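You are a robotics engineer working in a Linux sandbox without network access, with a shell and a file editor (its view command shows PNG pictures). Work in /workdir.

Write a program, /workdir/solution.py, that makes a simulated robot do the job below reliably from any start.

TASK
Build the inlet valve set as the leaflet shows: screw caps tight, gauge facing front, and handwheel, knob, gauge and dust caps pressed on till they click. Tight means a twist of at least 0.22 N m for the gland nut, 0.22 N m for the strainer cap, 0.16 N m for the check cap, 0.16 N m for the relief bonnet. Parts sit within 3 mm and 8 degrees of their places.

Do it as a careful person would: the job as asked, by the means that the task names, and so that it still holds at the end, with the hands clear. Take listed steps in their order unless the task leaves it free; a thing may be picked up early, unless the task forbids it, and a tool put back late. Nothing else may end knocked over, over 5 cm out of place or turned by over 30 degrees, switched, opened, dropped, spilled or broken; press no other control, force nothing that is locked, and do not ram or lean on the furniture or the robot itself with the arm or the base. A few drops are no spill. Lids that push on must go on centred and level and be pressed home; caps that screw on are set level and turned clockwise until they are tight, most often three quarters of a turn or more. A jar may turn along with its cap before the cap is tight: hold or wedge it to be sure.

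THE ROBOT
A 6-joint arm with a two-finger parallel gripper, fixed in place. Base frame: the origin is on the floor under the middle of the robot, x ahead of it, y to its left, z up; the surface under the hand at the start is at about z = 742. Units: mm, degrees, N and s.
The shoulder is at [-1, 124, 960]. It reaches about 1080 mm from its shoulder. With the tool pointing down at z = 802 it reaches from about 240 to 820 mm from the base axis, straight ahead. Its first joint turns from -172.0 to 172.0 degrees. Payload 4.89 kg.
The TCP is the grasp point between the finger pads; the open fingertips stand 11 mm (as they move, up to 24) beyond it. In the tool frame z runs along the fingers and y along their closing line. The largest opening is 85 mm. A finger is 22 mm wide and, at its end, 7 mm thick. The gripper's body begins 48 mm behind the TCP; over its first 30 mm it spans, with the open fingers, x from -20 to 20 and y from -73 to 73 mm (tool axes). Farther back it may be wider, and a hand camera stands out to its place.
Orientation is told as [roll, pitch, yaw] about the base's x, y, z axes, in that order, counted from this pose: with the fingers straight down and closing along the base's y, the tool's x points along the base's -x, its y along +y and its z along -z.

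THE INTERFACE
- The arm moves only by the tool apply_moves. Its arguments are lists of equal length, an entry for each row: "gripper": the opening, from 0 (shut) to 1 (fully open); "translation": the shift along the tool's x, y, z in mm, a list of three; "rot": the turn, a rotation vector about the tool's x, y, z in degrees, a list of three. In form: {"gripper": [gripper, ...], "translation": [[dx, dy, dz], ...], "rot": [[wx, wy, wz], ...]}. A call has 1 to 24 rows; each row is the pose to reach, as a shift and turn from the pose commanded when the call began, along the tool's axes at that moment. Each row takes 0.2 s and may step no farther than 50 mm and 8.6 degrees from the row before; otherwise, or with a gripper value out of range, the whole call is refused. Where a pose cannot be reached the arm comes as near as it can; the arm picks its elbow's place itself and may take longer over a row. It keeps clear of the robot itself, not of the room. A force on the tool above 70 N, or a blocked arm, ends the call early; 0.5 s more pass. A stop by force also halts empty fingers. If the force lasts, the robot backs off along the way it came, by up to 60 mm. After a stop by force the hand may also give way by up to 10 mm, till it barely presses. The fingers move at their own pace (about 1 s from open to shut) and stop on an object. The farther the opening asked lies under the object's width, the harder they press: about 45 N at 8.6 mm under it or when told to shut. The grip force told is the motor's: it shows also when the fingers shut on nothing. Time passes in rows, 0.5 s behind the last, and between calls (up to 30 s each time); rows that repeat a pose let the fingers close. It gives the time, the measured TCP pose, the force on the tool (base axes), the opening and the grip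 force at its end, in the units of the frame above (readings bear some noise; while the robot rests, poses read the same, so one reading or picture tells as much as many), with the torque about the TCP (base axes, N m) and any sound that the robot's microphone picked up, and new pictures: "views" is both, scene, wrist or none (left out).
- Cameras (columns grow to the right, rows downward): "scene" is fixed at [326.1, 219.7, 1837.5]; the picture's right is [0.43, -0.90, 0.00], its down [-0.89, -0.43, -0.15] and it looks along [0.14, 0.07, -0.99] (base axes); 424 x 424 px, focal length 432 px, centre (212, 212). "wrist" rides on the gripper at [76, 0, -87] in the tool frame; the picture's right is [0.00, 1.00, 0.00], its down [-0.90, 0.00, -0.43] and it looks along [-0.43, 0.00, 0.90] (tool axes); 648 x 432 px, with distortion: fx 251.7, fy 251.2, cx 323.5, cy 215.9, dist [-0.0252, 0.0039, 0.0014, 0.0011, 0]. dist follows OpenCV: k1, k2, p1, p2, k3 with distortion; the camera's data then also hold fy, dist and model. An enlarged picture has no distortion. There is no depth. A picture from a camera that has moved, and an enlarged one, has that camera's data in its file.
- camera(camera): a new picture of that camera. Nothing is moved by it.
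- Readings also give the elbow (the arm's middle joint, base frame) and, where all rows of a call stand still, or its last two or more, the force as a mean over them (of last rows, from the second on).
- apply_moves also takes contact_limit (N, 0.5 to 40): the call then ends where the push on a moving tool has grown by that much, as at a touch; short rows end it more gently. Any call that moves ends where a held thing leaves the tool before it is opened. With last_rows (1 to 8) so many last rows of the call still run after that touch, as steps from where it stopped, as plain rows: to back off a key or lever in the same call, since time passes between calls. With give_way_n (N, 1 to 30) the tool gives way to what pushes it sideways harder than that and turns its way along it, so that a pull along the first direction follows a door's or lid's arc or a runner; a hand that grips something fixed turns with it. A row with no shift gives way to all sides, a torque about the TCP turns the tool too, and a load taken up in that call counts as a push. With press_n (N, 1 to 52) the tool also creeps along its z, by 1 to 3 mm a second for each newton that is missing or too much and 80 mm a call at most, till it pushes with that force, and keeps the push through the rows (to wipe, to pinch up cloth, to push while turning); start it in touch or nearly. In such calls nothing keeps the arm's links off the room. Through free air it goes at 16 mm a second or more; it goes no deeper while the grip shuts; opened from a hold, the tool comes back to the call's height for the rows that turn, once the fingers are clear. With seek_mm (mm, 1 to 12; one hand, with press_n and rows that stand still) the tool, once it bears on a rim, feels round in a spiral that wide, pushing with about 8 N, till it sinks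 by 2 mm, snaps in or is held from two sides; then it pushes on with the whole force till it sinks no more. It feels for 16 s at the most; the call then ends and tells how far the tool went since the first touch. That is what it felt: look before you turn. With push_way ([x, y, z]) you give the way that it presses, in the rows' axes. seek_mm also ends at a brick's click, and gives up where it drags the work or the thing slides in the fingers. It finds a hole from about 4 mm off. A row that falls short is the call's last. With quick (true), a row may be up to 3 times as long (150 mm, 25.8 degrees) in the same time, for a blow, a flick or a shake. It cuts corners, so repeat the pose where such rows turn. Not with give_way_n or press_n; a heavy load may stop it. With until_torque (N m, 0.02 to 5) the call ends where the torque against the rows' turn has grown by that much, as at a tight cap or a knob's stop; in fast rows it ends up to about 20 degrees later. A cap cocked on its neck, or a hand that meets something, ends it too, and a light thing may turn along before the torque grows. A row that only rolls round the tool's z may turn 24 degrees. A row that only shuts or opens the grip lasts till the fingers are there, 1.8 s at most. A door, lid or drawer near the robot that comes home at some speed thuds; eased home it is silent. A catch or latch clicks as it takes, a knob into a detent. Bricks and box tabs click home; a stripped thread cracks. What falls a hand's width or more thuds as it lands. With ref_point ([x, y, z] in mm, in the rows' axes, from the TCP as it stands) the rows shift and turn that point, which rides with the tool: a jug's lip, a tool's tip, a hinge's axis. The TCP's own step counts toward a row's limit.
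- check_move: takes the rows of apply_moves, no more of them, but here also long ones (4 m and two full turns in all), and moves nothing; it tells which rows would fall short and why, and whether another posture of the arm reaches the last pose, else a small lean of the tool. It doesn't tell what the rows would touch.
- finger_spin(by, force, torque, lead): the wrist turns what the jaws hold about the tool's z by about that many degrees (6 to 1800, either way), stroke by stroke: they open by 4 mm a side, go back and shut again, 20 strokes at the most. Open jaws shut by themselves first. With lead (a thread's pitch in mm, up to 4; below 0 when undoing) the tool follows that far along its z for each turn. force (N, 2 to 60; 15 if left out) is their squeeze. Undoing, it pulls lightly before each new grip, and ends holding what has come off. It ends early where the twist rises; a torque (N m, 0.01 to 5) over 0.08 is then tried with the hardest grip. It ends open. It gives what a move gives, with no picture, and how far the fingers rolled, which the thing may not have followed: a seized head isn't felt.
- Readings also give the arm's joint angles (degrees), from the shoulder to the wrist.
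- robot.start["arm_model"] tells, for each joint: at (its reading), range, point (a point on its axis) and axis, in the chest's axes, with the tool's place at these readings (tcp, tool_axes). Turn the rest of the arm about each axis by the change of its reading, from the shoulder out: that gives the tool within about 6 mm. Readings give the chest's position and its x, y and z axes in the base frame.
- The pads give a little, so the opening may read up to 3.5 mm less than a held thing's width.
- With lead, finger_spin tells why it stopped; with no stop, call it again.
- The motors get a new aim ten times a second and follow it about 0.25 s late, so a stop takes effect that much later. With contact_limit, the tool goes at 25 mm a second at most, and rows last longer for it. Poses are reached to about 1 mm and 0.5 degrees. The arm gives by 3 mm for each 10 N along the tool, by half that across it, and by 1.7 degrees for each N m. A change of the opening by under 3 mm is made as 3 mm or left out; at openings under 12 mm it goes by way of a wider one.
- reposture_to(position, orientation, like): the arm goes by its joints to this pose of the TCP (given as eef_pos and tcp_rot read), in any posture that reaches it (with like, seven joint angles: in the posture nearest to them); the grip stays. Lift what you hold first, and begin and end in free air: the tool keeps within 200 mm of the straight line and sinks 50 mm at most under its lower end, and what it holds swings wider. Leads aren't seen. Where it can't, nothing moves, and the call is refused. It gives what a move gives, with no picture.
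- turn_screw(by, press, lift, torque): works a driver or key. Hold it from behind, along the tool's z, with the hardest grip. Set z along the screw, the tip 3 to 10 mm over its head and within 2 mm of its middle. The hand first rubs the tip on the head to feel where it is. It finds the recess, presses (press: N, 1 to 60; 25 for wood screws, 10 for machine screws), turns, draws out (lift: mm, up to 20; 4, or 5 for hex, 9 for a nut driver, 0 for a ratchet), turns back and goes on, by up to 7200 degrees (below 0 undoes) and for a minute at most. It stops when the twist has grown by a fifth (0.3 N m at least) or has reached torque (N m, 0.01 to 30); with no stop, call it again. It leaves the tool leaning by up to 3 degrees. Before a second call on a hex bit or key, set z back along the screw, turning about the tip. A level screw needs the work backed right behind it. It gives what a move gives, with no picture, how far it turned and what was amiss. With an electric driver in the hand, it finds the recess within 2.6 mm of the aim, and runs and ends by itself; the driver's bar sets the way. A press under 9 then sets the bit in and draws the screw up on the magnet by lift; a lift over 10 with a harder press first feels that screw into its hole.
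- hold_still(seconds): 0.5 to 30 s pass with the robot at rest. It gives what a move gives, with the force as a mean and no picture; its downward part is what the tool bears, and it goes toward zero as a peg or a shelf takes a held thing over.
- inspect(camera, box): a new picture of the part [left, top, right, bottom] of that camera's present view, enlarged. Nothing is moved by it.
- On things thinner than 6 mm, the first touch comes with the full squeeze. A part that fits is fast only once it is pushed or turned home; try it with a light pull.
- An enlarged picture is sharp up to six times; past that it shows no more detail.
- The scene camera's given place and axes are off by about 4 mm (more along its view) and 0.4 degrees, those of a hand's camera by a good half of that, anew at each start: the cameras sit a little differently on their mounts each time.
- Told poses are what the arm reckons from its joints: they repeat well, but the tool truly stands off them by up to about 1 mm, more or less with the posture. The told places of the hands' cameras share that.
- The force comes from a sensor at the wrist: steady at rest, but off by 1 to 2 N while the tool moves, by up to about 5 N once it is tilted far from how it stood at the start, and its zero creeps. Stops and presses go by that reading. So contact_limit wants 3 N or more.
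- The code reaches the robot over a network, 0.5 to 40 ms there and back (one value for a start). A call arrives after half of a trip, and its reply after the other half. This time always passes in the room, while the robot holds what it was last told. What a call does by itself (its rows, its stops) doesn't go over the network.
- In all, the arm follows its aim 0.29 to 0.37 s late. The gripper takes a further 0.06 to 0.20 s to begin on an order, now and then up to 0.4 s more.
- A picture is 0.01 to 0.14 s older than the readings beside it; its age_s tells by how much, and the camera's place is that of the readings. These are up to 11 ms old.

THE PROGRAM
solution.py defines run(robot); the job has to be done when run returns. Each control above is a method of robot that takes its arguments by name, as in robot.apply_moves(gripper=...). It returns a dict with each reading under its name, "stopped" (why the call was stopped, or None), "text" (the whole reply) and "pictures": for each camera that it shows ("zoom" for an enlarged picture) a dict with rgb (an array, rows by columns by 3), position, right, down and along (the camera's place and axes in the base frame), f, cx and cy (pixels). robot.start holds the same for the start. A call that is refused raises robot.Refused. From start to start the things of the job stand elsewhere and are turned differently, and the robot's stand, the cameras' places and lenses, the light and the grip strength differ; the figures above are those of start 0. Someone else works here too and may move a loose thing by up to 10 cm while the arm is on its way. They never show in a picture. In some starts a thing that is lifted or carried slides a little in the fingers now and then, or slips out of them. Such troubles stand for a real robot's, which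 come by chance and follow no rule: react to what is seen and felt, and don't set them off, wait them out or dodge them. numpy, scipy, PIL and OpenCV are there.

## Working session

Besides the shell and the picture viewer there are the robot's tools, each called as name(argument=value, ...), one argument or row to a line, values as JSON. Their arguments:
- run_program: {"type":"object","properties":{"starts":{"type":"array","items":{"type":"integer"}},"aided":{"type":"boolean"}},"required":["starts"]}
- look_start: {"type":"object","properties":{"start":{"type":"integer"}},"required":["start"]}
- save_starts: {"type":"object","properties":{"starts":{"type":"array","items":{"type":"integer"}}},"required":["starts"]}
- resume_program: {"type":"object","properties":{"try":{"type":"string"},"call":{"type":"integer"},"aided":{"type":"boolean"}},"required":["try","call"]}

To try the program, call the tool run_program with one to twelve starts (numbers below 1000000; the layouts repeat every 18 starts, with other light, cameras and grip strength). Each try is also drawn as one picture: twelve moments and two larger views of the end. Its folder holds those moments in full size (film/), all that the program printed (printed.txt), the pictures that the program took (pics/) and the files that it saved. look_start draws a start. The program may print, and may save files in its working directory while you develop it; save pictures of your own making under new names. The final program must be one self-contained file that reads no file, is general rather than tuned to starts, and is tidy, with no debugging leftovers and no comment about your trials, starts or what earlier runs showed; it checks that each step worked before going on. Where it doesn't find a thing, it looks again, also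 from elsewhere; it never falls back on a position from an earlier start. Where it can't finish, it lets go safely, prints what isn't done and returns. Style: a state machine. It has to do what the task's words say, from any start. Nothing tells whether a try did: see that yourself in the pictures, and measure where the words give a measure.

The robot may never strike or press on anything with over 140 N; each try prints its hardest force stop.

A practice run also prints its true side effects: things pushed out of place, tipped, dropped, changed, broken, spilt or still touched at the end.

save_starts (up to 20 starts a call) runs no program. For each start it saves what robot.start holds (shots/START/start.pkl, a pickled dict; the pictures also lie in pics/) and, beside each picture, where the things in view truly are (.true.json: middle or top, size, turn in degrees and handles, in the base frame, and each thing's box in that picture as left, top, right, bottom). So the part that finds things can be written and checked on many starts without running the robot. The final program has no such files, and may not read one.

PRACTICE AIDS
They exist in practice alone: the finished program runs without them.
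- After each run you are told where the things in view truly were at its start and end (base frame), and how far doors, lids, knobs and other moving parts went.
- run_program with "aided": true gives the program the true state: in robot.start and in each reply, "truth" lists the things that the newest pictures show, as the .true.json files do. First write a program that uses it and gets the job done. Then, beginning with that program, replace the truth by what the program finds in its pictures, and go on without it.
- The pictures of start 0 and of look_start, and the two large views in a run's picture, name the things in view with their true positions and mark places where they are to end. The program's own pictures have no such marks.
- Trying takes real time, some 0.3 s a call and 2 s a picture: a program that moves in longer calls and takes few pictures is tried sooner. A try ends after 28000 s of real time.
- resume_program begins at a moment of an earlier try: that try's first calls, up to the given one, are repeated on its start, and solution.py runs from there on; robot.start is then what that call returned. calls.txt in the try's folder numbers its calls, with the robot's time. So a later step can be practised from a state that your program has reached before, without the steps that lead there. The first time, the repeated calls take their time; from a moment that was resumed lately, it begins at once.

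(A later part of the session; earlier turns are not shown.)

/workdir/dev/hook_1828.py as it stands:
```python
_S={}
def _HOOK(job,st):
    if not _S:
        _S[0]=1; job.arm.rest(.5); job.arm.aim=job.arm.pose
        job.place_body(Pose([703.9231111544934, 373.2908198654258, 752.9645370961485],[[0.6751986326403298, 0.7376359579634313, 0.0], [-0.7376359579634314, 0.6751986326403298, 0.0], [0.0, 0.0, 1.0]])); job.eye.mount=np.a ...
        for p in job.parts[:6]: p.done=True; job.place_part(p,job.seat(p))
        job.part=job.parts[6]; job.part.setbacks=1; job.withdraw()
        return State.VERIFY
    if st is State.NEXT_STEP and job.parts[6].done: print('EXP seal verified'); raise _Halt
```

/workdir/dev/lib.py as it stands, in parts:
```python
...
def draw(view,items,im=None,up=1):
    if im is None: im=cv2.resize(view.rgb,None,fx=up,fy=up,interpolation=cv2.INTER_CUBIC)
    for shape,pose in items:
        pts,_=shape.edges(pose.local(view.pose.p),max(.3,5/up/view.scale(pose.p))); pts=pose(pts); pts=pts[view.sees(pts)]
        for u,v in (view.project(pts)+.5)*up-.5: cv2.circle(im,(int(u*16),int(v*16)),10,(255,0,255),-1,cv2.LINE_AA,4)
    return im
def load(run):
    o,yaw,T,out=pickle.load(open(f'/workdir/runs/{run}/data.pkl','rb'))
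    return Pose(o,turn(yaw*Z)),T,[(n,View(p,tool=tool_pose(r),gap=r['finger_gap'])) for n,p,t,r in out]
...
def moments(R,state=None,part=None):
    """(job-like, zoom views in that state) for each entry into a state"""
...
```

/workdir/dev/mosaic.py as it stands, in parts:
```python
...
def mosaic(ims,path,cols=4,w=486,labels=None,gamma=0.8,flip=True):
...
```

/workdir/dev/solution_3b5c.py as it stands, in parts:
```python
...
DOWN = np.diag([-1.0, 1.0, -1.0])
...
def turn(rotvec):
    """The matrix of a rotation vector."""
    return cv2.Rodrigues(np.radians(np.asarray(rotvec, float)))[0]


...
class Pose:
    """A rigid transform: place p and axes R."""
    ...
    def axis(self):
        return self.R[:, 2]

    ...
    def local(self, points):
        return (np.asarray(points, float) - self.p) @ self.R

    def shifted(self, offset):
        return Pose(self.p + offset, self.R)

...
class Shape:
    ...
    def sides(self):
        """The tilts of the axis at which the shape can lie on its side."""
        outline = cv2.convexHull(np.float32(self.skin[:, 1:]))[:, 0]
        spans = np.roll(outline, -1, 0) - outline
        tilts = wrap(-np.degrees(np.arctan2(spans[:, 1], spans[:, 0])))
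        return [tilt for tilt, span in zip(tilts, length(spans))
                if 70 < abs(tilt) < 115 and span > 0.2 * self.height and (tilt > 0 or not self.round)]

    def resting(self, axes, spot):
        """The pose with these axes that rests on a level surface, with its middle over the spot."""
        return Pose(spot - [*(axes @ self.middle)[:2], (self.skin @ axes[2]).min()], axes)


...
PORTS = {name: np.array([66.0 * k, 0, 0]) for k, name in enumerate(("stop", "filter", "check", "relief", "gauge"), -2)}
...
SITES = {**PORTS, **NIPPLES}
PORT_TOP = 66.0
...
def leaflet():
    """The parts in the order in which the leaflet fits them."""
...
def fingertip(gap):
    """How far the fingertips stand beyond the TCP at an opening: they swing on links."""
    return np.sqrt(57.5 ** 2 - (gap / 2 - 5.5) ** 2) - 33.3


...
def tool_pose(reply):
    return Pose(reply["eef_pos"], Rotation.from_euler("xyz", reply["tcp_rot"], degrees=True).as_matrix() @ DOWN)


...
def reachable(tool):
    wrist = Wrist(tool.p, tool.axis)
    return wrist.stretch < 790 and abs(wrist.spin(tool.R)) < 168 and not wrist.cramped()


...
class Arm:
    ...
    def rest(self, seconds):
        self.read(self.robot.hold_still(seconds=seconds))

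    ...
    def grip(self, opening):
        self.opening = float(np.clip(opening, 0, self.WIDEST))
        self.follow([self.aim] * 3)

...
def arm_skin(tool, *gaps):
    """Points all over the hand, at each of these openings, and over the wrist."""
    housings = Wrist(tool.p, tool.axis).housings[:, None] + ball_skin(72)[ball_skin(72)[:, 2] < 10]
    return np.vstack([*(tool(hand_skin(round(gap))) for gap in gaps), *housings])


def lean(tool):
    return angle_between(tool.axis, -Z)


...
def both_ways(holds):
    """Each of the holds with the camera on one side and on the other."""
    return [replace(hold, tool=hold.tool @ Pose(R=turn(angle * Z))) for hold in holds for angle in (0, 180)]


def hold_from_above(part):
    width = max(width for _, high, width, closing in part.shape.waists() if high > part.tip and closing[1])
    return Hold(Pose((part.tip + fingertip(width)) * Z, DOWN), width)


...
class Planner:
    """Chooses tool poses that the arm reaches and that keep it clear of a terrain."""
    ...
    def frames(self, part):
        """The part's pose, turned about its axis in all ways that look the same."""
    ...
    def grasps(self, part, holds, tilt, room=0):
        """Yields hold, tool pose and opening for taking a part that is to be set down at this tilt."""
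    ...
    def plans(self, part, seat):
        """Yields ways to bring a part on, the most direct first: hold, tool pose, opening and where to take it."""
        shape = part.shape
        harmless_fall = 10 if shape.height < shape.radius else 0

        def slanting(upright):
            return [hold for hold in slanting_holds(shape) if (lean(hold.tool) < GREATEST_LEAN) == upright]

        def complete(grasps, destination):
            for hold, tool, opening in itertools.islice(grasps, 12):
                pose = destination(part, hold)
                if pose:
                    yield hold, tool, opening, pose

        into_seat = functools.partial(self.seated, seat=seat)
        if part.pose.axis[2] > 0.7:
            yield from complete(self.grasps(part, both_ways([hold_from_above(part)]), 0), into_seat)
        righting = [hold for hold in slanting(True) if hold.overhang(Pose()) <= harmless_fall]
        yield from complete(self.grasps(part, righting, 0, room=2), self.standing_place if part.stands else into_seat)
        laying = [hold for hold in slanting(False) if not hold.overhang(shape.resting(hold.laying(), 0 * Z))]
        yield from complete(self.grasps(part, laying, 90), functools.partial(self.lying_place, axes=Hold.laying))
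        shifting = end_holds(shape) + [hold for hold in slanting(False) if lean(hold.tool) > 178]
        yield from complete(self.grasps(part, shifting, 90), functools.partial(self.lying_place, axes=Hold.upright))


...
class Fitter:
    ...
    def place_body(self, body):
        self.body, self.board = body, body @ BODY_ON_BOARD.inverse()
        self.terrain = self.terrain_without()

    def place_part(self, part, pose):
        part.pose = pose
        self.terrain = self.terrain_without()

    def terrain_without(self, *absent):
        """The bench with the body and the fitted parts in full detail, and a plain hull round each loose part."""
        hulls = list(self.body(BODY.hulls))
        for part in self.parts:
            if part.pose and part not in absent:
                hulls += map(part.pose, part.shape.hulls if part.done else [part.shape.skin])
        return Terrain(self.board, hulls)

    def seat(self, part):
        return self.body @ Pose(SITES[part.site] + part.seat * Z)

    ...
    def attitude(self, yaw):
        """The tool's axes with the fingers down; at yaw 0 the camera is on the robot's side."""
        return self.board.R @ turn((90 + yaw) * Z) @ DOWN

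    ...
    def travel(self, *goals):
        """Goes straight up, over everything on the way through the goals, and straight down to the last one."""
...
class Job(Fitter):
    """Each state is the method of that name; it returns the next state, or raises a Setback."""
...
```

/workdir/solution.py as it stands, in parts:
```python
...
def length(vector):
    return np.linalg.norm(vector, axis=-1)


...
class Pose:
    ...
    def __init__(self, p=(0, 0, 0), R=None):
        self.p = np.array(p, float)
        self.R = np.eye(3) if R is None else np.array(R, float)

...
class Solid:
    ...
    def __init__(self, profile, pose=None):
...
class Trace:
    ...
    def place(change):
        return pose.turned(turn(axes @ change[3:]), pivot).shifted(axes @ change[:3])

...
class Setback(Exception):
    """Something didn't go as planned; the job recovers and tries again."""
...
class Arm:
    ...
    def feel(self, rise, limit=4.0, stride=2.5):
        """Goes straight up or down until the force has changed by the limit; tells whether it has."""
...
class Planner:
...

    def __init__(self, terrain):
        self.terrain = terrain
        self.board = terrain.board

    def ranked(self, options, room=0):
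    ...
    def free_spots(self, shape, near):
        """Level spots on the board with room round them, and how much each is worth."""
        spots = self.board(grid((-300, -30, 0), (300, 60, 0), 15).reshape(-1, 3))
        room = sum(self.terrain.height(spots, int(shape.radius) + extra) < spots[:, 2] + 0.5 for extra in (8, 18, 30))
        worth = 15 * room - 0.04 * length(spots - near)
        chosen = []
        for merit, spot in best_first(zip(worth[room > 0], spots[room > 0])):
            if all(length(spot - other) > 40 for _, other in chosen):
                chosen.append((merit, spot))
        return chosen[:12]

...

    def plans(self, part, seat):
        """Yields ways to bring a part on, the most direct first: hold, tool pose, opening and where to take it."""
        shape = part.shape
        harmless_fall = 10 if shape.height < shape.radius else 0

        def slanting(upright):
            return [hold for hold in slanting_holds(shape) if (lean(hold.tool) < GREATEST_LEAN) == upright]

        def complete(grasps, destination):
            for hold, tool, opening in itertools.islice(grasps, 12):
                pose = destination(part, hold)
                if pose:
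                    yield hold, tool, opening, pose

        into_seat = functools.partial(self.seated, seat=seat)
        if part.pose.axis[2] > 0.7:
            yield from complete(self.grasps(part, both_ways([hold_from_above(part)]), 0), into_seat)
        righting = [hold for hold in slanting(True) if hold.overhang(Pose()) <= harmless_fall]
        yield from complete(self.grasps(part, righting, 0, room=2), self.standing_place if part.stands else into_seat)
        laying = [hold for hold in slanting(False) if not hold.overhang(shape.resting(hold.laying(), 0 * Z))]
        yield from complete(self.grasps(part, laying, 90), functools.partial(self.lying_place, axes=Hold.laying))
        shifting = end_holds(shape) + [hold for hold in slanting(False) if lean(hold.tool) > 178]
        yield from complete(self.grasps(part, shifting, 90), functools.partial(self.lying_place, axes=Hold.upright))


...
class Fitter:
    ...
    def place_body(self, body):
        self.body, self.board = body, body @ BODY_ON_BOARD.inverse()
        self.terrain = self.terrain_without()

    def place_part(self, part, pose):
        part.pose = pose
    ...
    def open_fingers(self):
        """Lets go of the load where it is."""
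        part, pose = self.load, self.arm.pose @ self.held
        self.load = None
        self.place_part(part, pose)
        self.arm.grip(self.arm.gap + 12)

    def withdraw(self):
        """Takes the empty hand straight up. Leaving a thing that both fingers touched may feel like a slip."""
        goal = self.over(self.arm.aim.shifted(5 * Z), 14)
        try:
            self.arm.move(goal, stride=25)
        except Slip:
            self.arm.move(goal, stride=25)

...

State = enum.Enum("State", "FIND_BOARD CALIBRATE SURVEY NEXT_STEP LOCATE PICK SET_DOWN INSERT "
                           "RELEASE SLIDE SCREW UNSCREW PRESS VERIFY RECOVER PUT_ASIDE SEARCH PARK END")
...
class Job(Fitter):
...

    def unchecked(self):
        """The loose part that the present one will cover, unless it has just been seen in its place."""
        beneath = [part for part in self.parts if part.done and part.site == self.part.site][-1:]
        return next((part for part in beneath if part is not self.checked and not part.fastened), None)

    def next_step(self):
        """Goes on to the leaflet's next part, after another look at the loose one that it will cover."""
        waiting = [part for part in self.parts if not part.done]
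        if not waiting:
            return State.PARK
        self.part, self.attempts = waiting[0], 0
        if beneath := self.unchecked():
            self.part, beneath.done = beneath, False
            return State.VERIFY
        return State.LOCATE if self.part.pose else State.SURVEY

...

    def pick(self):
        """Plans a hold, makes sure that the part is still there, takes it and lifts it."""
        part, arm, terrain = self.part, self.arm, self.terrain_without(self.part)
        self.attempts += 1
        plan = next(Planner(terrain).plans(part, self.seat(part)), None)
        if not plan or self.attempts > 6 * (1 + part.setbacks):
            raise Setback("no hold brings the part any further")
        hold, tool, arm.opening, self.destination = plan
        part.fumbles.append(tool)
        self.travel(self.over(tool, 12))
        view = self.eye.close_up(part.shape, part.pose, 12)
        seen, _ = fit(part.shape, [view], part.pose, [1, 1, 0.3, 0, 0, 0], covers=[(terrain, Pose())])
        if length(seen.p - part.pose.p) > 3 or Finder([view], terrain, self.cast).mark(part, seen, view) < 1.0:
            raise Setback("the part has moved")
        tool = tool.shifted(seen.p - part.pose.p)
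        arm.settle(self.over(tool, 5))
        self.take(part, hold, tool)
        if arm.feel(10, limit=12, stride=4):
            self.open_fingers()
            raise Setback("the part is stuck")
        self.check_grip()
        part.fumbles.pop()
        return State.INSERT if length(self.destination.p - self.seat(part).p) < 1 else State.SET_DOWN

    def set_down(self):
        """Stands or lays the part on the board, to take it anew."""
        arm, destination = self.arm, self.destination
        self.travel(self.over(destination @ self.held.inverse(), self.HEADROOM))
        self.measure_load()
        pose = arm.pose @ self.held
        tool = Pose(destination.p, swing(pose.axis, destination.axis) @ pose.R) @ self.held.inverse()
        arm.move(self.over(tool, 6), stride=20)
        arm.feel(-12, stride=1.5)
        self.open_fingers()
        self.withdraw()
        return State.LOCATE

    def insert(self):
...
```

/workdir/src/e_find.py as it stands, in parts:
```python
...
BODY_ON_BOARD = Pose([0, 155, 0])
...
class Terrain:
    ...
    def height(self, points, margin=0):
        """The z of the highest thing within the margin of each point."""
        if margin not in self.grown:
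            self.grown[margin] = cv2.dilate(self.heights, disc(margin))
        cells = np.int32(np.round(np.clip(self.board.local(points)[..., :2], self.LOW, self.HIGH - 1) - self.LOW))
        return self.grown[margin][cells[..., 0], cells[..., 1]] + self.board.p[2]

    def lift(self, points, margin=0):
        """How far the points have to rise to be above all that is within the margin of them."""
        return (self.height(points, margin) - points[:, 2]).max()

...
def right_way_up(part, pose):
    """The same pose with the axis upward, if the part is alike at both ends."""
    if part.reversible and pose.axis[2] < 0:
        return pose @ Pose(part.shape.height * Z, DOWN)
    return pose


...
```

View /tmp/v/y.png

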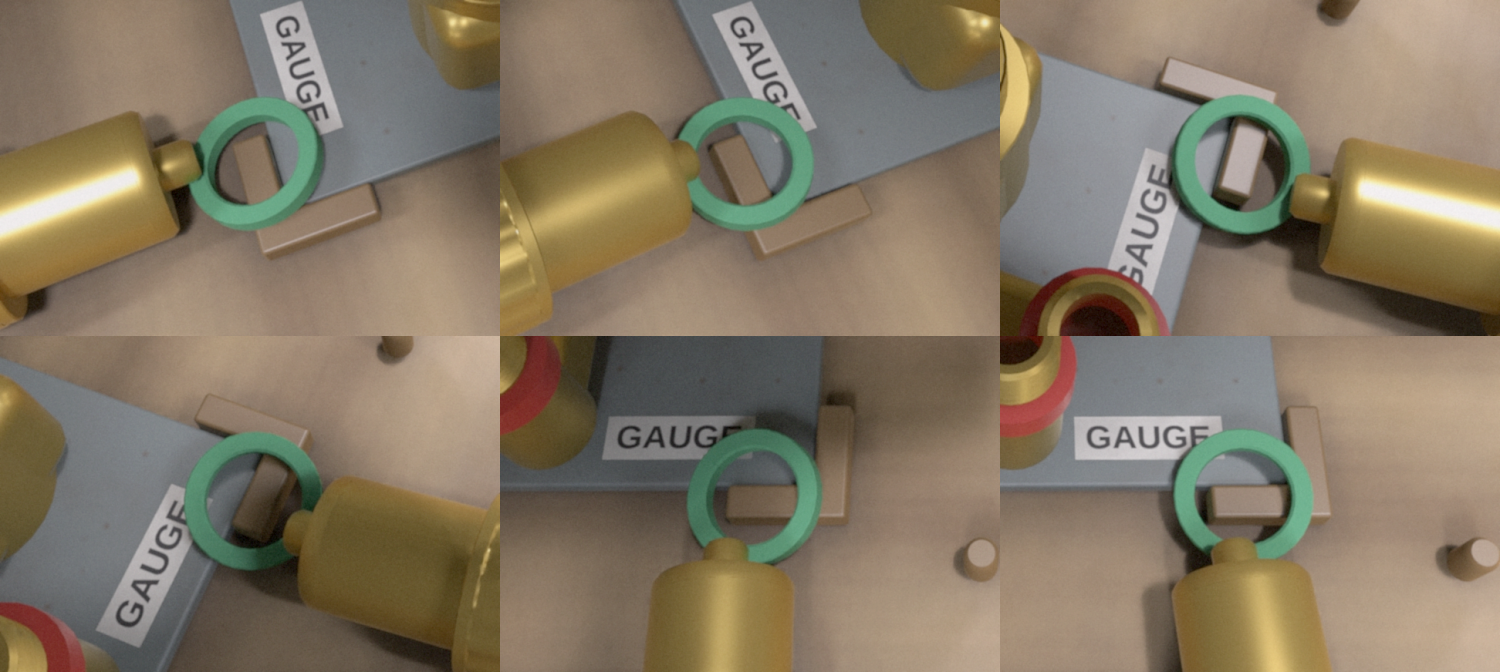

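```bash
cd /workdir && cat > dev/t_mc2.py <<'E'
from dev.lib import *
from multiprocessing import Pool
import collections
cv2.setNumThreads(1)
P=pickle.load(open('dev/poses.pkl','rb'))
def one(idx):
    rng=np.random.default_rng(idx); c=collections.Counter()
    for rep in range(int(sys.argv[1])):
        poses,B=P[rng.choice(STARTS)]; B=Pose(*B); body=B@BODY_ON_BOARD; parts=leaflet()
        for k,(p,q) in enumerate(zip(parts,poses)):
            p.pose=Pose(*q)
            if k<idx: p.pose=body@Pose(SITES[p.site]+p.seat*Z); p.done=True
        p=parts[idx]; j=Job.__new__(Job); j.parts,j.body,j.board=parts,body,B; T=j.terrain_without(p); seat=j.seat(p)
        tilt=0 if p.shape.height<p.shape.radius or rep%4==0 or not p.shape.sides() else rng.choice(p.shape.sides())
        while 1:
            spot=B([rng.uniform(-330,330),rng.uniform(-60,110),0]); spot[2]=T.height(spot)
            p.pose=p.shape.resting(turn(rng.uniform(0,360)*Z)@turn(tilt*X),spot)
            if spot[2]<B.p[2]+5.5 and T.lift(p.pose(p.shape.bulk))<.5: break
        p.pose=right_way_up(p,p.pose)
        if next(Planner(T).plans(p,seat),None): c['ok']+=1
        elif next(Planner(j.terrain_without(*parts[idx:])).plans(p,seat),None): c['neighbour']+=1
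        else: c['fixed']+=1
    print(p.name,dict(c),flush=True); return c
if __name__=='__main__':
    j=next(moments(Run('035_start1828'),'PICK'))
    print('1828 without bonnet:',bool(next(Planner(j.terrain_without(j.part,j.parts[13])).plans(j.part,j.seat(j.part)),None)))
    print(sum(Pool(2).map(one,range(19),1),collections.Counter()))
E
time timeout 560 ./py dev/t_mc2.py 24
```

```text
1828 without bonnet: True
seat bush {'ok': 24}
strainer basket {'ok': 24}
check poppet {'ok': 24}
tap spindle {'ok': 24}
filter seal {'ok': 24}
gauge seal {'ok': 23, 'fixed': 1}
relief piston {'ok': 24}
check spring {'ok': 24}
spring collar {'ok': 24}
relief spring {'ok': 24}
gland nut {'ok': 24}
strainer cap {'ok': 24}
check cap {'ok': 24}
handwheel {'ok': 24}
test knob {'ok': 24}
relief bonnet {'ok': 24}
blue dust cap {'ok': 24}
pressure gauge {'ok': 24}
red dust cap {'ok': 24}
Counter({'ok': 455, 'fixed': 1})
real	4m35.688s
user	8m36.716s
sys	0m1.475s
```

```bash
cd /workdir && cp solution.py dev/solution_d15c.py && ./py - <<'E'
from dev.edit import *
sub('g_plan',
'''    def __init__(self, terrain):
        self.terrain = terrain
        self.board = terrain.board
''','''    def __init__(self, terrain, shunned=()):
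        self.terrain = terrain
        self.board = terrain.board
        self.shunned = shunned  # points near which nothing is to be put down
''',
'''        worth = 15 * room - 0.04 * length(spots - near)
''','''        for point in self.shunned:
            room *= length(spots - point) > 120
        worth = 15 * room - 0.04 * length(spots - near)
''',
'''    def plans(self, part, seat):
        """Yields ways to bring a part on, the most direct first: hold, tool pose, opening and where to take it."""
''','''    def plans(self, part, seat=None):
        """Yields ways to bring a part on, the most direct first: hold, tool pose, opening and where to take it.

        If no seat is given, they only take it to another spot on the board.
        """
''',
'''        into_seat = functools.partial(self.seated, seat=seat)
''','''        goal = functools.partial(self.seated, seat=seat) if seat else self.standing_place
''',
'''0), into_seat)''','''0), goal)''','''part.stands else into_seat)''','''part.stands else goal)''')
sub('i_job',
'''LOCATE PICK SET_DOWN INSERT "''','''LOCATE PICK MAKE_ROOM SET_DOWN INSERT "''',
'''        self.terrain = self.terrain_without()
        if self.part.pose is None:
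''','''        self.part, self.terrain = self.due(), self.terrain_without()
        if self.part.pose is None:
''',
'''    def unchecked(self):
        """The loose part that the present one will cover, unless it has just been seen in its place."""
        beneath = [part for part in self.parts if part.done and part.site == self.part.site][-1:]
''','''    def due(self):
        """The first part of the leaflet that isn't done."""
        return next((part for part in self.parts if not part.done), None)

    def unchecked(self):
        """The loose part that the one now due will cover, unless it has just been seen in its place."""
        beneath = [part for part in self.parts if part.done and part.site == self.due().site][-1:]
''',
'''        waiting = [part for part in self.parts if not part.done]
        if not waiting:
            return State.PARK
        self.part, self.attempts = waiting[0], 0
''','''        if not self.due():
            return State.PARK
        self.part, self.attempts = self.due(), 0
''',
'''    def pick(self):
''','''    def plan(self, part, *absent):
        """The best way (see Planner.plans) to bring a part on or, if it isn't due, out of the way; else None."""
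        terrain, due = self.terrain_without(part, *absent), self.due()
        if part is due:
            return next(Planner(terrain).plans(part, self.seat(part)), None)
        return next(Planner(terrain, [due.pose.p]).plans(part), None)

    def pick(self):
''',
'''        plan = next(Planner(terrain).plans(part, self.seat(part)), None)
        if not plan or''','''        plan = self.plan(part)
        if not plan and part is self.due() and part.setbacks < self.MOST_SETBACKS:
            return State.MAKE_ROOM
        if not plan or''',
'''    def set_down(self):
        """Stands or lays the part on the board, to take it anew."""
''','''    def make_room(self):
        """Turns to a loose part that keeps the hand from the present one, to move it out of the way."""
        part = self.part
        loose = [other for other in self.parts if other is not part and other.pose and other.stands and not other.done]
        for other in sorted(loose, key=lambda other: length(other.pose.p - part.pose.p))[:3]:
            if self.plan(part, other) and self.plan(other):
                print(f"{part.name}: the {other.name} is in the way")
                part.setbacks += 1
                self.part, self.attempts = other, 0
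                return State.LOCATE
        raise Setback("there is no room to take hold of the part")

    def set_down(self):
        """Stands or lays the part on the board, to take it anew at once or when it is due."""
''',
'''        arm.feel(-12, stride=1.5)
        self.open_fingers()
        self.withdraw()
        return State.LOCATE
''','''        arm.feel(-12, stride=1.5)
        self.open_fingers()
        self.withdraw()
        return State.LOCATE if self.part is self.due() else State.NEXT_STEP
''')
E
echo "    if st is State.RECOVER and job.part.setbacks>5: raise _Halt" >> dev/hook_1828.py; ./build final && awk 'length>120' solution.py | wc -l; ./build hook=dev/hook_1828.py
```

```text
0
```

resume_program(
  try="031_start1828",
  call=269,
)

```text
start 1828: the program ran to its end; ended at 785 s after 218 calls; force stops 0; side effects: none; picture: runs/036_start1828/film.png
truly, at the start (base frame, mm): seat bush middle [317.0, 490.0, 758.0], turned 162.0 degrees; tap spindle middle [409.0, 346.0, 764.0], turned 45.0 degrees; strainer basket middle [462.0, 442.0, 767.0], turned 149.0 degrees; fibre seal middle [522.0, 343.0, 762.0], turned -47.0 degrees; fibre seal middle [657.0, 195.0, 762.0], turned -47.0 degrees; check poppet middle [382.0, 509.0, 767.0], turned -67.0 degrees; check spring middle [623.0, 324.0, 764.0], turned -140.0 degrees; relief piston middle [636.0, 125.0, 776.0], turned 51.0 degrees; relief spring middle [693.0, 10.0, 755.0], turned -143.0 degrees; spring collar middle [839.0, 219.0, 763.0], turned -47.0 degrees; gland nut middle [360.0, 435.0, 764.0], turned -97.0 degrees; tap handwheel middle [467.0, 625.0, 757.0], turned -47.0 degrees; strainer cap middle [514.0, 573.0, 769.0], turned -47.0 degrees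; check cap middle [589.0, 269.0, 769.0], turned -47.0 degrees; relief bonnet middle [725.0, 189.0, 768.0], turned 46.0 degrees; test knob middle [821.0, 35.0, 758.0], turned 34.0 degrees
truly, at the end (base frame, mm): tap spindle middle [615.0, 471.0, 832.0], turned 45.0 degrees; strainer basket middle [659.0, 423.0, 815.0], turned 148.0 degrees; fibre seal middle [660.0, 422.0, 819.0], turned -48.0 degrees; fibre seal middle [678.0, 218.0, 753.0], turned -67.0 degrees; check poppet middle [704.0, 374.0, 815.0], turned -61.0 degrees; check spring middle [623.0, 324.0, 764.0], turned -140.0 degrees; relief piston middle [749.0, 325.0, 824.0], turned 51.0 degrees; spring collar middle [839.0, 219.0, 763.0], turned -47.0 degrees; gland nut middle [360.0, 435.0, 764.0], turned -97.0 degrees; tap handwheel middle [467.0, 625.0, 757.0], turned -47.0 degrees; strainer cap middle [514.0, 573.0, 769.0], turned -47.0 degrees; check cap middle [589.0, 269.0, 769.0], turned -47.0 degrees; relief bonnet middle [457.0, 372.0, 768.0], turned 61.0 degrees; test knob middle [821.0, 35.0, 758.0], turned 34.0 degrees; pressure gauge middle [933.0, 116.0, 793.0], turned -47.0 degrees; dust cap middle [412.0, 574.0, 759.0], turned -47.0 degrees
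gauge seal: the relief bonnet is in the way
gauge seal, PICK: the fingers didn't close on the part as expected
gauge seal, SET_DOWN: the part slipped out of the fingers
gauge seal, PICK: the part has moved
gauge seal, PICK: the fingers didn't close on the part as expected
```

```bash
cd /workdir && ./build final && grep -E "^==|cands|mark" runs/036_start1828/trace.txt | cut -c1-200; ./py - <<'E'
from dev.lib import *
R=Run('036_start1828'); ims=[];L=[]
for j in moments(R,None,'gauge seal'):
    if j.state in('PICK','LOCATE') and j.ns:
        v=j.get()[-1]; ims.append(draw(v,[(j.part.shape,j.part.pose)] if j.state=='PICK' else [])); L.append(f'{j.state} {j.ns[-1]}')
    if j.state in('PICK','SET_DOWN'):
        for l in R.log:
            if j.n<l[0]<=j.n1 and l[1]=='apply_moves': t=tool_pose(l[3]); print(j.state,l[0],j.board.local(t(fingertip(l[3]['finger_gap'])*Z)),'lean %.0f'%lean(t),'close',t.R[:,1]@j.board.R,l[3]['finger_gap'],l[3]['ft_force'],str(l[3]['stopped'])[:50])
mosaic(ims,'/tmp/v/y.png',4,440,L,gamma=.7)
E
```

```text
== FIND_BOARD seat bush #2 t=425 
== VERIFY gauge seal #4 t=428 
== SEARCH gauge seal #8 t=434 
== SURVEY gauge seal #8 t=434 
== LOCATE gauge seal #44 t=455 [153.  -65.9   7.5] ax[-8.5 -4.2 80.5]
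  cands [47, 49] 1.93 [152.8 -65.6   6.3] ax[-9.7 -7.8 77.5] | 1.92 [152.7 -65.7   6.1] ax[-8.2 -4.7 80.5] | 0.92 [160.2 -61.2  25.9] ax[57.6 31.7  5.7]
== PICK gauge seal #49 t=494 [152.8 -65.6   6.3] ax[-9.7 -7.8 77.5]
== MAKE_ROOM gauge seal #49 t=494 [152.8 -65.6   6.3] ax[-9.7 -7.8 77.5]
== LOCATE relief bonnet #49 t=494 [ 152.4 -140.7   20.9] ax[-3.7 82.6 -6.4]
  cands [51, 53] 1.83 [ 152.3 -140.4   20.3] ax[-3.6 82.7 -6.4] | 1.81 [ 152.3 -140.5   20.5] ax[-3.7 82.3 -6.7] | 1.09 [144.2 -88.   13.5] ax[  3.5 -81.1   8.2]
== PICK relief bonnet #53 t=510 [ 152.3 -140.4   20.3] ax[-3.6 82.7 -6.4]
  mark 2.04
== SET_DOWN relief bonnet #59 t=526 
== NEXT_STEP relief bonnet #65 t=540 [-155.2 -214.9   19. ] ax[-17.5  72.5  -0. ]
== LOCATE gauge seal #65 t=540 [152.8 -65.6   6.3] ax[-9.7 -7.8 77.5]
  cands [67, 69] 2.00 [153.  -65.7   5.8] ax[-9.8 -7.7 77.5] | 1.98 [152.4 -66.    6.7] ax[ 0.  0. 90.] | 0.96 [138.4 -59.4  22.2] ax[ 64.6 -25.3  -1.4]
== PICK gauge seal #69 t=546 [153.  -65.7   5.8] ax[-9.8 -7.7 77.5]
  mark 1.88
== RECOVER gauge seal #76 t=560 [153.  -65.7   5.8] ax[-9.8 -7.7 77.5]
== SEARCH gauge seal #78 t=565 [153.  -65.7   5.8] ax[-9.8 -7.7 77.5]
== SURVEY gauge seal #78 t=565 [153.  -65.7   5.8] ax[-9.8 -7.7 77.5]
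== LOCATE gauge seal #114 t=587 [151.7 -61.5   7.2] ax[ 0.  0. 90.]
  cands [116, 118] 1.94 [151.7 -61.5   6.5] ax[ 0.  0. 90.] | 1.94 [151.8 -61.5   6.4] ax[ 0.  0. 90.] | 0.96 [143.7 -74.7  21.6] ax[32.1 57.9  0. ]
== PICK gauge seal #118 t=623 [151.7 -61.5   6.5] ax[ 0.  0. 90.]
  mark 1.84
== SET_DOWN gauge seal #124 t=639 
== RECOVER gauge seal #125 t=642 
== SEARCH gauge seal #127 t=646 
== SURVEY gauge seal #127 t=646 
== LOCATE gauge seal #163 t=669 [164.7 -80.6   4.2] ax[ -0.2 -11.   79. ]
  cands [166, 168] 2.01 [164.8 -80.2   4.1] ax[  0.6 -18.3  71.7] | 1.91 [164.7 -80.4   3.1] ax[  0.9 -11.   79. ] | 0.95 [173.9 -77.5  20.1] ax[60.4 29.6  0. ]
== PICK gauge seal #168 t=707 [164.8 -80.2   4.1] ax[  0.6 -18.3  71.7]
  mark 0.63
== RECOVER gauge seal #170 t=712 [164.8 -80.2   4.1] ax[  0.6 -18.3  71.7]
== SEARCH gauge seal #172 t=716 [164.8 -80.2   4.1] ax[  0.6 -18.3  71.7]
== SURVEY gauge seal #172 t=716 [164.8 -80.2   4.1] ax[  0.6 -18.3  71.7]
== LOCATE gauge seal #208 t=738 [  97.7 -124.2    0.3] ax[ 0.  0. 90.]
  cands [210, 212] 2.15 [  97.4 -124.2   -0.7] ax[ 0.  0. 90.] | 2.15 [  97.4 -124.2   -0.7] ax[ 0.  0. 90.] | 1.03 [  89.2 -137.7   18.7] ax[31.7 58.3  0. ]
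== PICK gauge seal #212 t=774 [  97.4 -124.2   -0.7] ax[ 0.  0. 90.]
  mark 2.11
== RECOVER gauge seal #218 t=786 [  97.4 -124.2   -0.7] ax[ 0.  0. 90.]
PICK 70 [152.3   89.12  32.3 ] lean 12 close [-0.58 -0.79 -0.21] 45.6 [0.7, -0.1, 0.6] None
PICK 72 [152.38  88.92  25.2 ] lean 12 close [-0.58 -0.79 -0.21] 45.6 [0.7, -0.8, 0.1] None
PICK 73 [151.34  88.97  25.21] lean 12 close [-0.58 -0.78 -0.21] 45.6 [0.8, -0.9, 0.1] None
PICK 74 [151.38  89.01   8.8 ] lean 12 close [-0.58 -0.79 -0.21] 45.6 [0.1, -0.5, 0.5] None
PICK 75 [151.83  88.94   7.01] lean 13 close [-0.58 -0.78 -0.21] 22.3 [-1.0, -0.9, 1.2] None
PICK 76 [151.56  88.73   8.5 ] lean 13 close [-0.58 -0.78 -0.21] 39.6 [0.5, -0.2, 0.3] None
PICK 119 [146.14  95.56  28.88] lean 15 close [-0.26 -0.97 -0.  ] 46.1 [-0.5, -0.4, 0.2] None
PICK 121 [145.88  95.32  21.53] lean 15 close [-0.26 -0.97  0.  ] 46.1 [-1.0, -0.6, -0.2] None
PICK 122 [145.82  95.43  10.03] lean 15 close [-0.26 -0.97 -0.  ] 46.1 [-0.8, -0.5, 0.6] None
PICK 123 [145.4   95.45   8.69] lean 15 close [-0.26 -0.97  0.  ] 30.5 [-1.4, -0.4, 3.2] None
PICK 124 [145.05  95.23  18.19] lean 15 close [-0.26 -0.97  0.  ] 30.5 [-0.1, -0.3, -0.1] None
SET_DOWN 125 [147.59  65.    32.9 ] lean 12 close [-0.79 -0.62 -0.01] 23.3 [0.0, -0.2, -0.2] stopped in row 14: the held thing left the tool; t
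PICK 169 [164.18  73.79  31.29] lean 18 close [-1.   -0.03  0.  ] 46.1 [-0.1, -1.5, 0.1] None
PICK 213 [97.14 31.35 18.58] lean 0 close [-1.  0.  0.] 46.1 [0.6, 0.3, 0.5] None
PICK 215 [97.28 31.22 11.38] lean 0 close [-1.  0.  0.] 46.1 [0.5, -0.2, 0.8] None
PICK 216 [97.28 31.36  2.38] lean 0 close [-1.  0.  0.] 46.1 [-0.3, -0.1, 0.8] None
PICK 217 [97.37 31.72  1.94] lean 0 close [-1.  0.  0.] 22.8 [-0.8, 0.0, 5.1] None
PICK 218 [97.19 31.71  3.51] lean 0 close [-1.  0.  0.] 40.1 [-0.1, 0.2, 0.5] None
```

View /tmp/v/y.png

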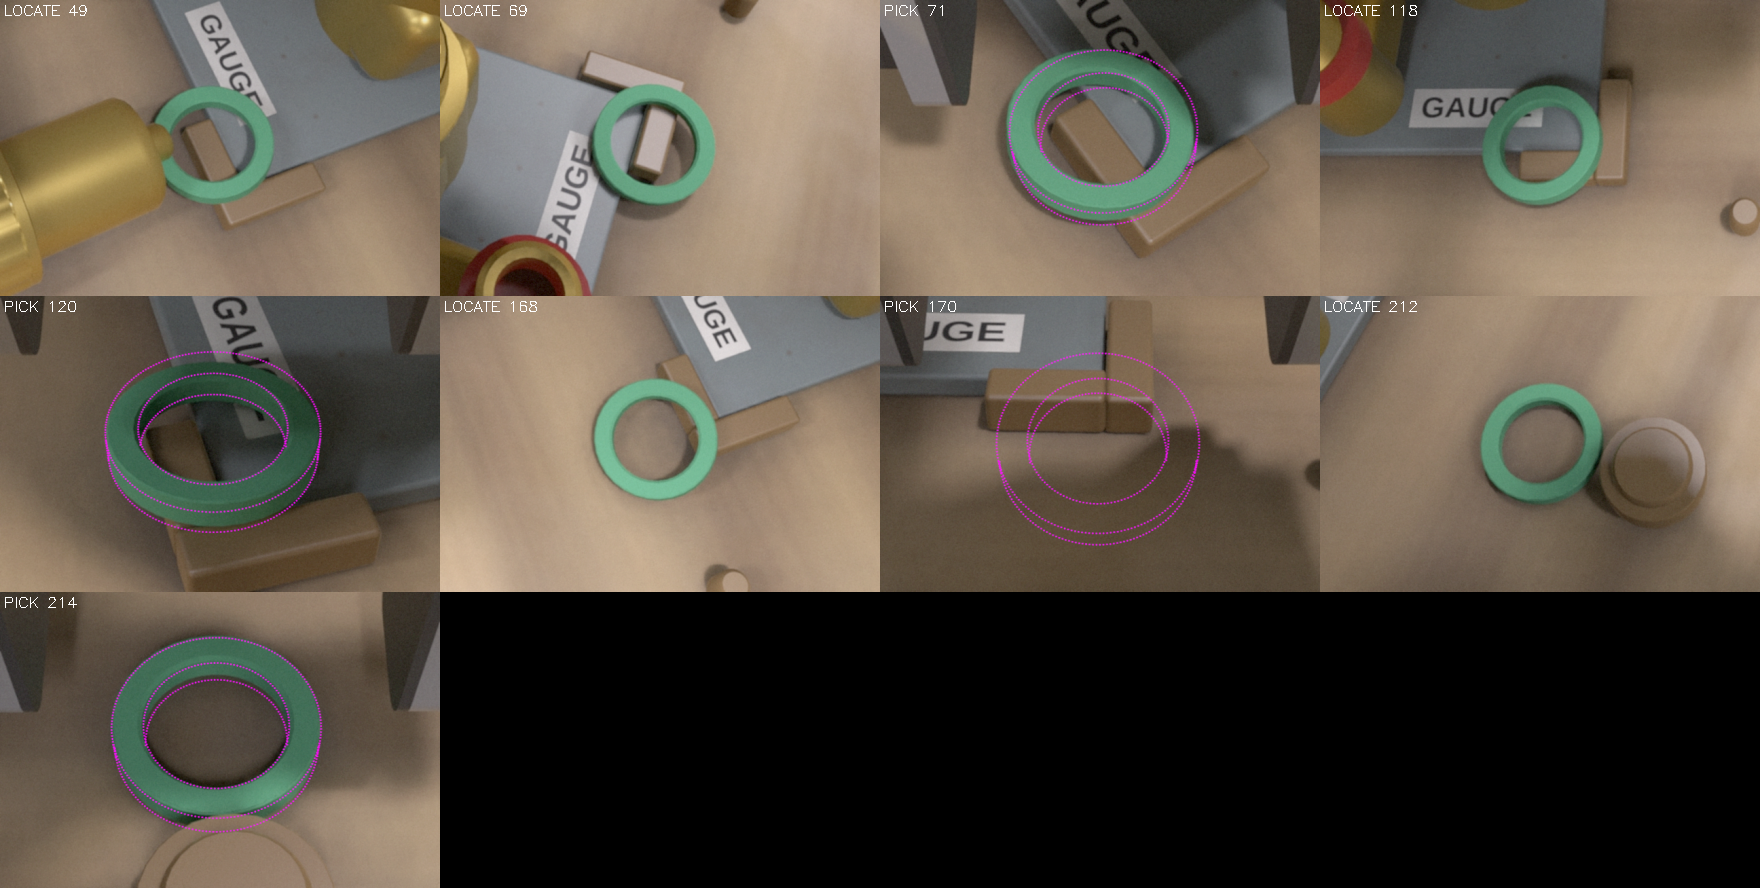

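```bash
cd /workdir && ./py - <<'E'
from dev.edit import *
sub('dev/hook_1828.py','''        return State.VERIFY
''','''        arm=job.arm; arm.grip(24); body=job.body
        job.travel(Pose(body(PORTS['gauge']+(PORT_TOP+fingertip(arm.gap)+16)*Z),job.attitude(0))); assert arm.feel(-32,stride=1); arm.rest(.5)
        error=(arm.pose.p[2]-fingertip(arm.gap)-body.p[2]-PORT_TOP)*Z; print('EXP touch',error)
        job.eye.mount=job.eye.mount+[*(error@arm.pose.R@job.eye.on_tool.R),0,0,0]; job.place_body(body.shifted(error)); job.withdraw()
        for p in job.parts[:6]: job.place_part(p,job.seat(p))
        return State.VERIFY
''',"    if st is State.NEXT_STEP and job.parts[6].done: print('EXP seal verified'); raise _Halt\n","")
E
./build hook=dev/hook_1828.py
```

```text
(no output)
```

resume_program(
  try="031_start1828",
  call=269,
)

```text
start 1828: the program ran to its end; ended at 847 s after 235 calls; force stops 0; side effects: none; picture: runs/037_start1828/film.png
truly, at the start (base frame, mm): seat bush middle [317.0, 490.0, 758.0], turned 162.0 degrees; tap spindle middle [409.0, 346.0, 764.0], turned 45.0 degrees; strainer basket middle [462.0, 442.0, 767.0], turned 149.0 degrees; fibre seal middle [522.0, 343.0, 762.0], turned -47.0 degrees; fibre seal middle [657.0, 195.0, 762.0], turned -47.0 degrees; check poppet middle [382.0, 509.0, 767.0], turned -67.0 degrees; check spring middle [623.0, 324.0, 764.0], turned -140.0 degrees; relief piston middle [636.0, 125.0, 776.0], turned 51.0 degrees; relief spring middle [693.0, 10.0, 755.0], turned -143.0 degrees; spring collar middle [839.0, 219.0, 763.0], turned -47.0 degrees; gland nut middle [360.0, 435.0, 764.0], turned -97.0 degrees; tap handwheel middle [467.0, 625.0, 757.0], turned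 -47.0 degrees; strainer cap middle [514.0, 573.0, 769.0], turned -47.0 degrees; check cap middle [589.0, 269.0, 769.0], turned -47.0 degrees; relief bonnet middle [725.0, 189.0, 768.0], turned 46.0 degrees; test knob middle [821.0, 35.0, 758.0], turned 34.0 degrees
truly, at the end (base frame, mm): tap spindle middle [615.0, 471.0, 832.0], turned 45.0 degrees; strainer basket middle [659.0, 423.0, 815.0], turned 148.0 degrees; fibre seal middle [660.0, 422.0, 819.0], turned -48.0 degrees; fibre seal middle [758.0, 217.0, 759.0], turned -38.0 degrees; check poppet middle [704.0, 374.0, 815.0], turned -61.0 degrees; relief piston middle [749.0, 325.0, 824.0], turned 51.0 degrees; relief spring middle [693.0, 10.0, 755.0], turned -143.0 degrees; spring collar middle [839.0, 219.0, 763.0], turned -47.0 degrees; gland nut middle [360.0, 435.0, 764.0], turned -97.0 degrees; tap handwheel middle [467.0, 625.0, 757.0], turned -47.0 degrees; strainer cap middle [514.0, 573.0, 769.0], turned -47.0 degrees; check cap middle [589.0, 269.0, 769.0], turned -47.0 degrees; relief bonnet middle [473.0, 384.0, 768.0], turned -143.0 degrees; test knob middle [821.0, 35.0, 758.0], turned 34.0 degrees; dust cap middle [412.0, 574.0, 759.0], turned -47.0 degrees; dust cap middle [775.0, 66.0, 759.0], turned -47.0 degrees
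EXP touch [-0.  -0.  -2.9]
gauge seal: the relief bonnet is in the way
relief bonnet, SET_DOWN: the part slipped out of the fingers
gauge seal, MAKE_ROOM: there is no room to take hold of the part
gauge seal, MAKE_ROOM: there is no room to take hold of the part
gauge seal, MAKE_ROOM: there is no room to take hold of the part
gauge seal, MAKE_ROOM: there is no room to take hold of the part
```

```bash
cd /workdir && ./build final && grep -E "^== (PICK|MAKE)|cands" runs/037_start1828/trace.txt | cut -c1-170; ./py - <<'E'
from dev.lib import *
R=Run('037_start1828')
for j in list(moments(R,'PICK','gauge seal'))[1:3]:
    p=j.part; T=j.terrain_without(p); P=Planner(T); print('pose',j.board.local(p.pose.p),p.pose.axis@j.board.R)
    for f in P.frames(p):
        s=''
        for h in both_ways([hold_from_above(p)]):
            t=f@h.tool; pts=arm_skin(t,h.width,h.width+7); d=T.height(pts)-pts[:,2]
            s+=' | reach %d lift %.1f at %s'%(reachable(t),d.max(),np.round(j.board.local(pts[d.argmax()])))
        print(np.round(f.R[:,1]@j.board.R,1),s)
E
```

```text
  cands [53, 55] 1.92 [152.5 -65.7   6.3] ax[-9.7 -7.9 77.4] | 1.88 [152.4 -66.    6.4] ax[-8.2 -4.2 80.8] | 0.92 [160.1 -61.2  26.1] ax[58.3 31.   6. ]
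== PICK gauge seal #55 t=506 [152.5 -65.7   6.3] ax[-9.7 -7.9 77.4]
== MAKE_ROOM gauge seal #55 t=506 [152.5 -65.7   6.3] ax[-9.7 -7.9 77.4]
  cands [57, 59] 1.85 [ 152.2 -140.6   20.4] ax[-3.6 82.9 -6.1] | 1.83 [ 152.2 -140.6   20.8] ax[-3.6 82.4 -6.7] | 1.83 [ 152.2 -140.6   20.8] ax[-3.6 82.4 -6.7]
== PICK relief bonnet #59 t=523 [ 152.2 -140.6   20.4] ax[-3.6 82.9 -6.1]
  cands [106, 108] 1.95 [152.4 -66.    6.9] ax[ 0.  0. 90.] | 1.95 [152.4 -66.    6.9] ax[ 0.  0. 90.] | 0.88 [146.1 -78.5  23.1] ax[17.8 72.2  0. ]
== PICK gauge seal #108 t=605 [152.4 -66.    6.9] ax[ 0.  0. 90.]
== MAKE_ROOM gauge seal #108 t=605 [152.4 -66.    6.9] ax[ 0.  0. 90.]
  cands [148, 150] 1.95 [152.5 -66.    6.2] ax[ 0.  0. 90.] | 1.95 [152.5 -66.    6.3] ax[ 0.  0. 90.] | 1.03 [152.9 -57.9  18.7] ax[ -1.6 -85.8  -3.9]
== PICK gauge seal #150 t=685 [152.5 -66.    6.2] ax[ 0.  0. 90.]
== MAKE_ROOM gauge seal #150 t=685 [152.5 -66.    6.2] ax[ 0.  0. 90.]
  cands [191, 193] 1.90 [152.5 -66.    5.3] ax[ 0.  0. 90.] | 1.90 [152.5 -66.    5.3] ax[ 0.  0. 90.] | 0.94 [160.  -61.4  22.2] ax[56.3 33.6  2.6]
== PICK gauge seal #193 t=768 [152.5 -66.    5.3] ax[ 0.  0. 90.]
== MAKE_ROOM gauge seal #193 t=768 [152.5 -66.    5.3] ax[ 0.  0. 90.]
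  cands [233, 235] 1.96 [152.4 -66.1   6.7] ax[ 0.  0. 90.] | 1.96 [152.4 -66.1   6.7] ax[ 0.  0. 90.] | 0.86 [146.8 -78.5  23.1] ax[11.6 78.2 -2.4]
== PICK gauge seal #235 t=846 [152.4 -66.1   6.7] ax[ 0.  0. 90.]
== MAKE_ROOM gauge seal #235 t=846 [152.4 -66.1   6.7] ax[ 0.  0. 90.]
pose [152.41  89.02   6.85] [0. 0. 1.]
[-0.  1.  0.]  | reach 1 lift 8.1 at [140. 144.  58.] | reach 1 lift 8.1 at [132. 151.  58.]
[-0.3  1.   0. ]  | reach 1 lift 8.1 at [142. 143.  58.] | reach 1 lift 8.1 at [125. 146.  58.]
[-0.5  0.9  0. ]  | reach 1 lift 8.1 at [142. 146.  58.] | reach 1 lift 8.1 at [125. 145.  58.]
[-0.7  0.7  0. ]  | reach 1 lift 8.1 at [128. 142.  58.] | reach 0 lift 8.1 at [123. 147.  58.]
[-0.9  0.5  0. ]  | reach 1 lift 0.1 at [172.  91.   8.] | reach 0 lift 0.1 at [169.  85.   8.]
[-1.   0.3  0. ]  | reach 1 lift 0.1 at [173.  95.   8.] | reach 1 lift 0.1 at [168.  86.   8.]
[-1. -0.  0.]  | reach 1 lift 1.8 at [112. 103.  41.] | reach 1 lift 1.8 at [112. 103.  41.]
[-1.  -0.3  0. ]  | reach 1 lift 0.1 at [172. 106.   8.] | reach 1 lift 0.1 at [170.  86.   8.]
[-0.9 -0.5  0. ]  | reach 1 lift 0.1 at [167. 110.   8.] | reach 1 lift 0.1 at [172.  87.   8.]
[-0.7 -0.7  0. ]  | reach 1 lift 0.1 at [166. 109.   8.] | reach 1 lift 0.1 at [172.  93.   8.]
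[-0.5 -0.9  0. ]  | reach 1 lift 0.1 at [166. 109.   8.] | reach 1 lift 0.1 at [170.  97.   8.]
[-0.3 -1.   0. ]  | reach 1 lift 0.1 at [166. 110.   8.] | reach 1 lift 0.1 at [167. 102.   8.]
pose [152.48  88.99   6.17] [0. 0. 1.]
[-0.  1.  0.]  | reach 1 lift 8.8 at [140. 144.  57.] | reach 1 lift 8.8 at [132. 151.  57.]
[-0.3  1.   0. ]  | reach 1 lift 8.8 at [142. 143.  57.] | reach 1 lift 8.8 at [125. 146.  57.]
[-0.5  0.9  0. ]  | reach 1 lift 8.8 at [143. 146.  57.] | reach 1 lift 8.8 at [125. 145.  57.]
[-0.7  0.7  0. ]  | reach 1 lift 8.8 at [128. 142.  57.] | reach 0 lift 8.8 at [123. 147.  57.]
[-0.9  0.5  0. ]  | reach 1 lift 0.8 at [172.  91.   7.] | reach 0 lift 0.8 at [169.  85.   7.]
[-1.   0.3  0. ]  | reach 1 lift 0.8 at [173.  95.   7.] | reach 1 lift 0.8 at [168.  86.   7.]
[-1. -0.  0.]  | reach 1 lift 2.5 at [112. 103.  40.] | reach 1 lift 2.5 at [112. 103.  40.]
[-1.  -0.3  0. ]  | reach 1 lift 0.8 at [172. 106.   7.] | reach 1 lift 0.8 at [170.  86.   7.]
[-0.9 -0.5  0. ]  | reach 1 lift 0.8 at [167. 110.   7.] | reach 1 lift 0.8 at [172.  87.   7.]
[-0.7 -0.7  0. ]  | reach 1 lift 0.8 at [166. 109.   7.] | reach 1 lift 0.8 at [172.  93.   7.]
[-0.5 -0.9  0. ]  | reach 1 lift 0.8 at [166. 109.   7.] | reach 1 lift 0.8 at [170.  97.   7.]
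[-0.3 -1.   0. ]  | reach 1 lift 0.8 at [166. 110.   7.] | reach 1 lift 0.8 at [167. 102.   7.]
```

```bash
cd /workdir && ./py - <<'E'
from dev.edit import *
sub('g_plan',
'''def hold_from_above(part):
''','''def hold_from_above(part, rise=0):
''',
'''Pose((part.tip + fingertip(width)) * Z, DOWN)''','''Pose((part.tip + rise + fingertip(width)) * Z, DOWN)''',
'''        if part.pose.axis[2] > 0.7:
            yield from complete(self.grasps(part, both_ways([hold_from_above(part)]), 0), goal)
''','''        for rise in (0, 1, 2) if part.pose.axis[2] > 0.7 else ():
            yield from complete(self.grasps(part, both_ways([hold_from_above(part, rise)]), 0), goal)
''')
sub('dev/hook_1828.py','setbacks>5','setbacks>8')
E
./build hook=dev/hook_1828.py
```

```text
(no output)
```

resume_program(
  try="031_start1828",
  call=269,
)

```text
start 1828: the program ran to its end; ended at 1607 s after 521 calls; force stops 0; side effects: none; picture: runs/038_start1828/film.png
truly, at the start (base frame, mm): seat bush middle [317.0, 490.0, 758.0], turned 162.0 degrees; tap spindle middle [409.0, 346.0, 764.0], turned 45.0 degrees; strainer basket middle [462.0, 442.0, 767.0], turned 149.0 degrees; fibre seal middle [522.0, 343.0, 762.0], turned -47.0 degrees; fibre seal middle [657.0, 195.0, 762.0], turned -47.0 degrees; check poppet middle [382.0, 509.0, 767.0], turned -67.0 degrees; check spring middle [623.0, 324.0, 764.0], turned -140.0 degrees; relief piston middle [636.0, 125.0, 776.0], turned 51.0 degrees; relief spring middle [693.0, 10.0, 755.0], turned -143.0 degrees; spring collar middle [839.0, 219.0, 763.0], turned -47.0 degrees; gland nut middle [360.0, 435.0, 764.0], turned -97.0 degrees; tap handwheel middle [467.0, 625.0, 757.0], turned -47.0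 degrees; strainer cap middle [514.0, 573.0, 769.0], turned -47.0 degrees; check cap middle [589.0, 269.0, 769.0], turned -47.0 degrees; relief bonnet middle [725.0, 189.0, 768.0], turned 46.0 degrees; test knob middle [821.0, 35.0, 758.0], turned 34.0 degrees
truly, at the end (base frame, mm): fibre seal middle [793.0, 277.0, 819.0], turned -54.0 degrees; gland nut middle [616.0, 471.0, 816.0], turned -115.0 degrees; tap handwheel middle [616.0, 471.0, 857.0], turned -48.0 degrees; strainer cap middle [660.0, 423.0, 820.0], turned -49.0 degrees; check cap middle [705.0, 374.0, 821.0], turned -46.0 degrees; relief bonnet middle [749.0, 325.0, 834.0], turned -128.0 degrees; test knob middle [749.0, 325.0, 865.0], turned 64.0 degrees; pressure gauge middle [794.0, 276.0, 846.0], turned -48.0 degrees; dust cap middle [604.0, 416.0, 801.0], turned -32.0 degrees; dust cap middle [738.0, 270.0, 801.0], turned -48.0 degrees; valve body middle [696.0, 366.0, 783.0], turned -48.0 degrees; valve kit board middle [660.0, 333.0, 753.0], turned -48.0 degrees; valve set leaflet middle [894.0, 505.0, 871.0], turned -50.0 degrees
EXP touch [-0. -0. -3.]
handwheel, PICK: the part has moved
The valve set is built.
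```

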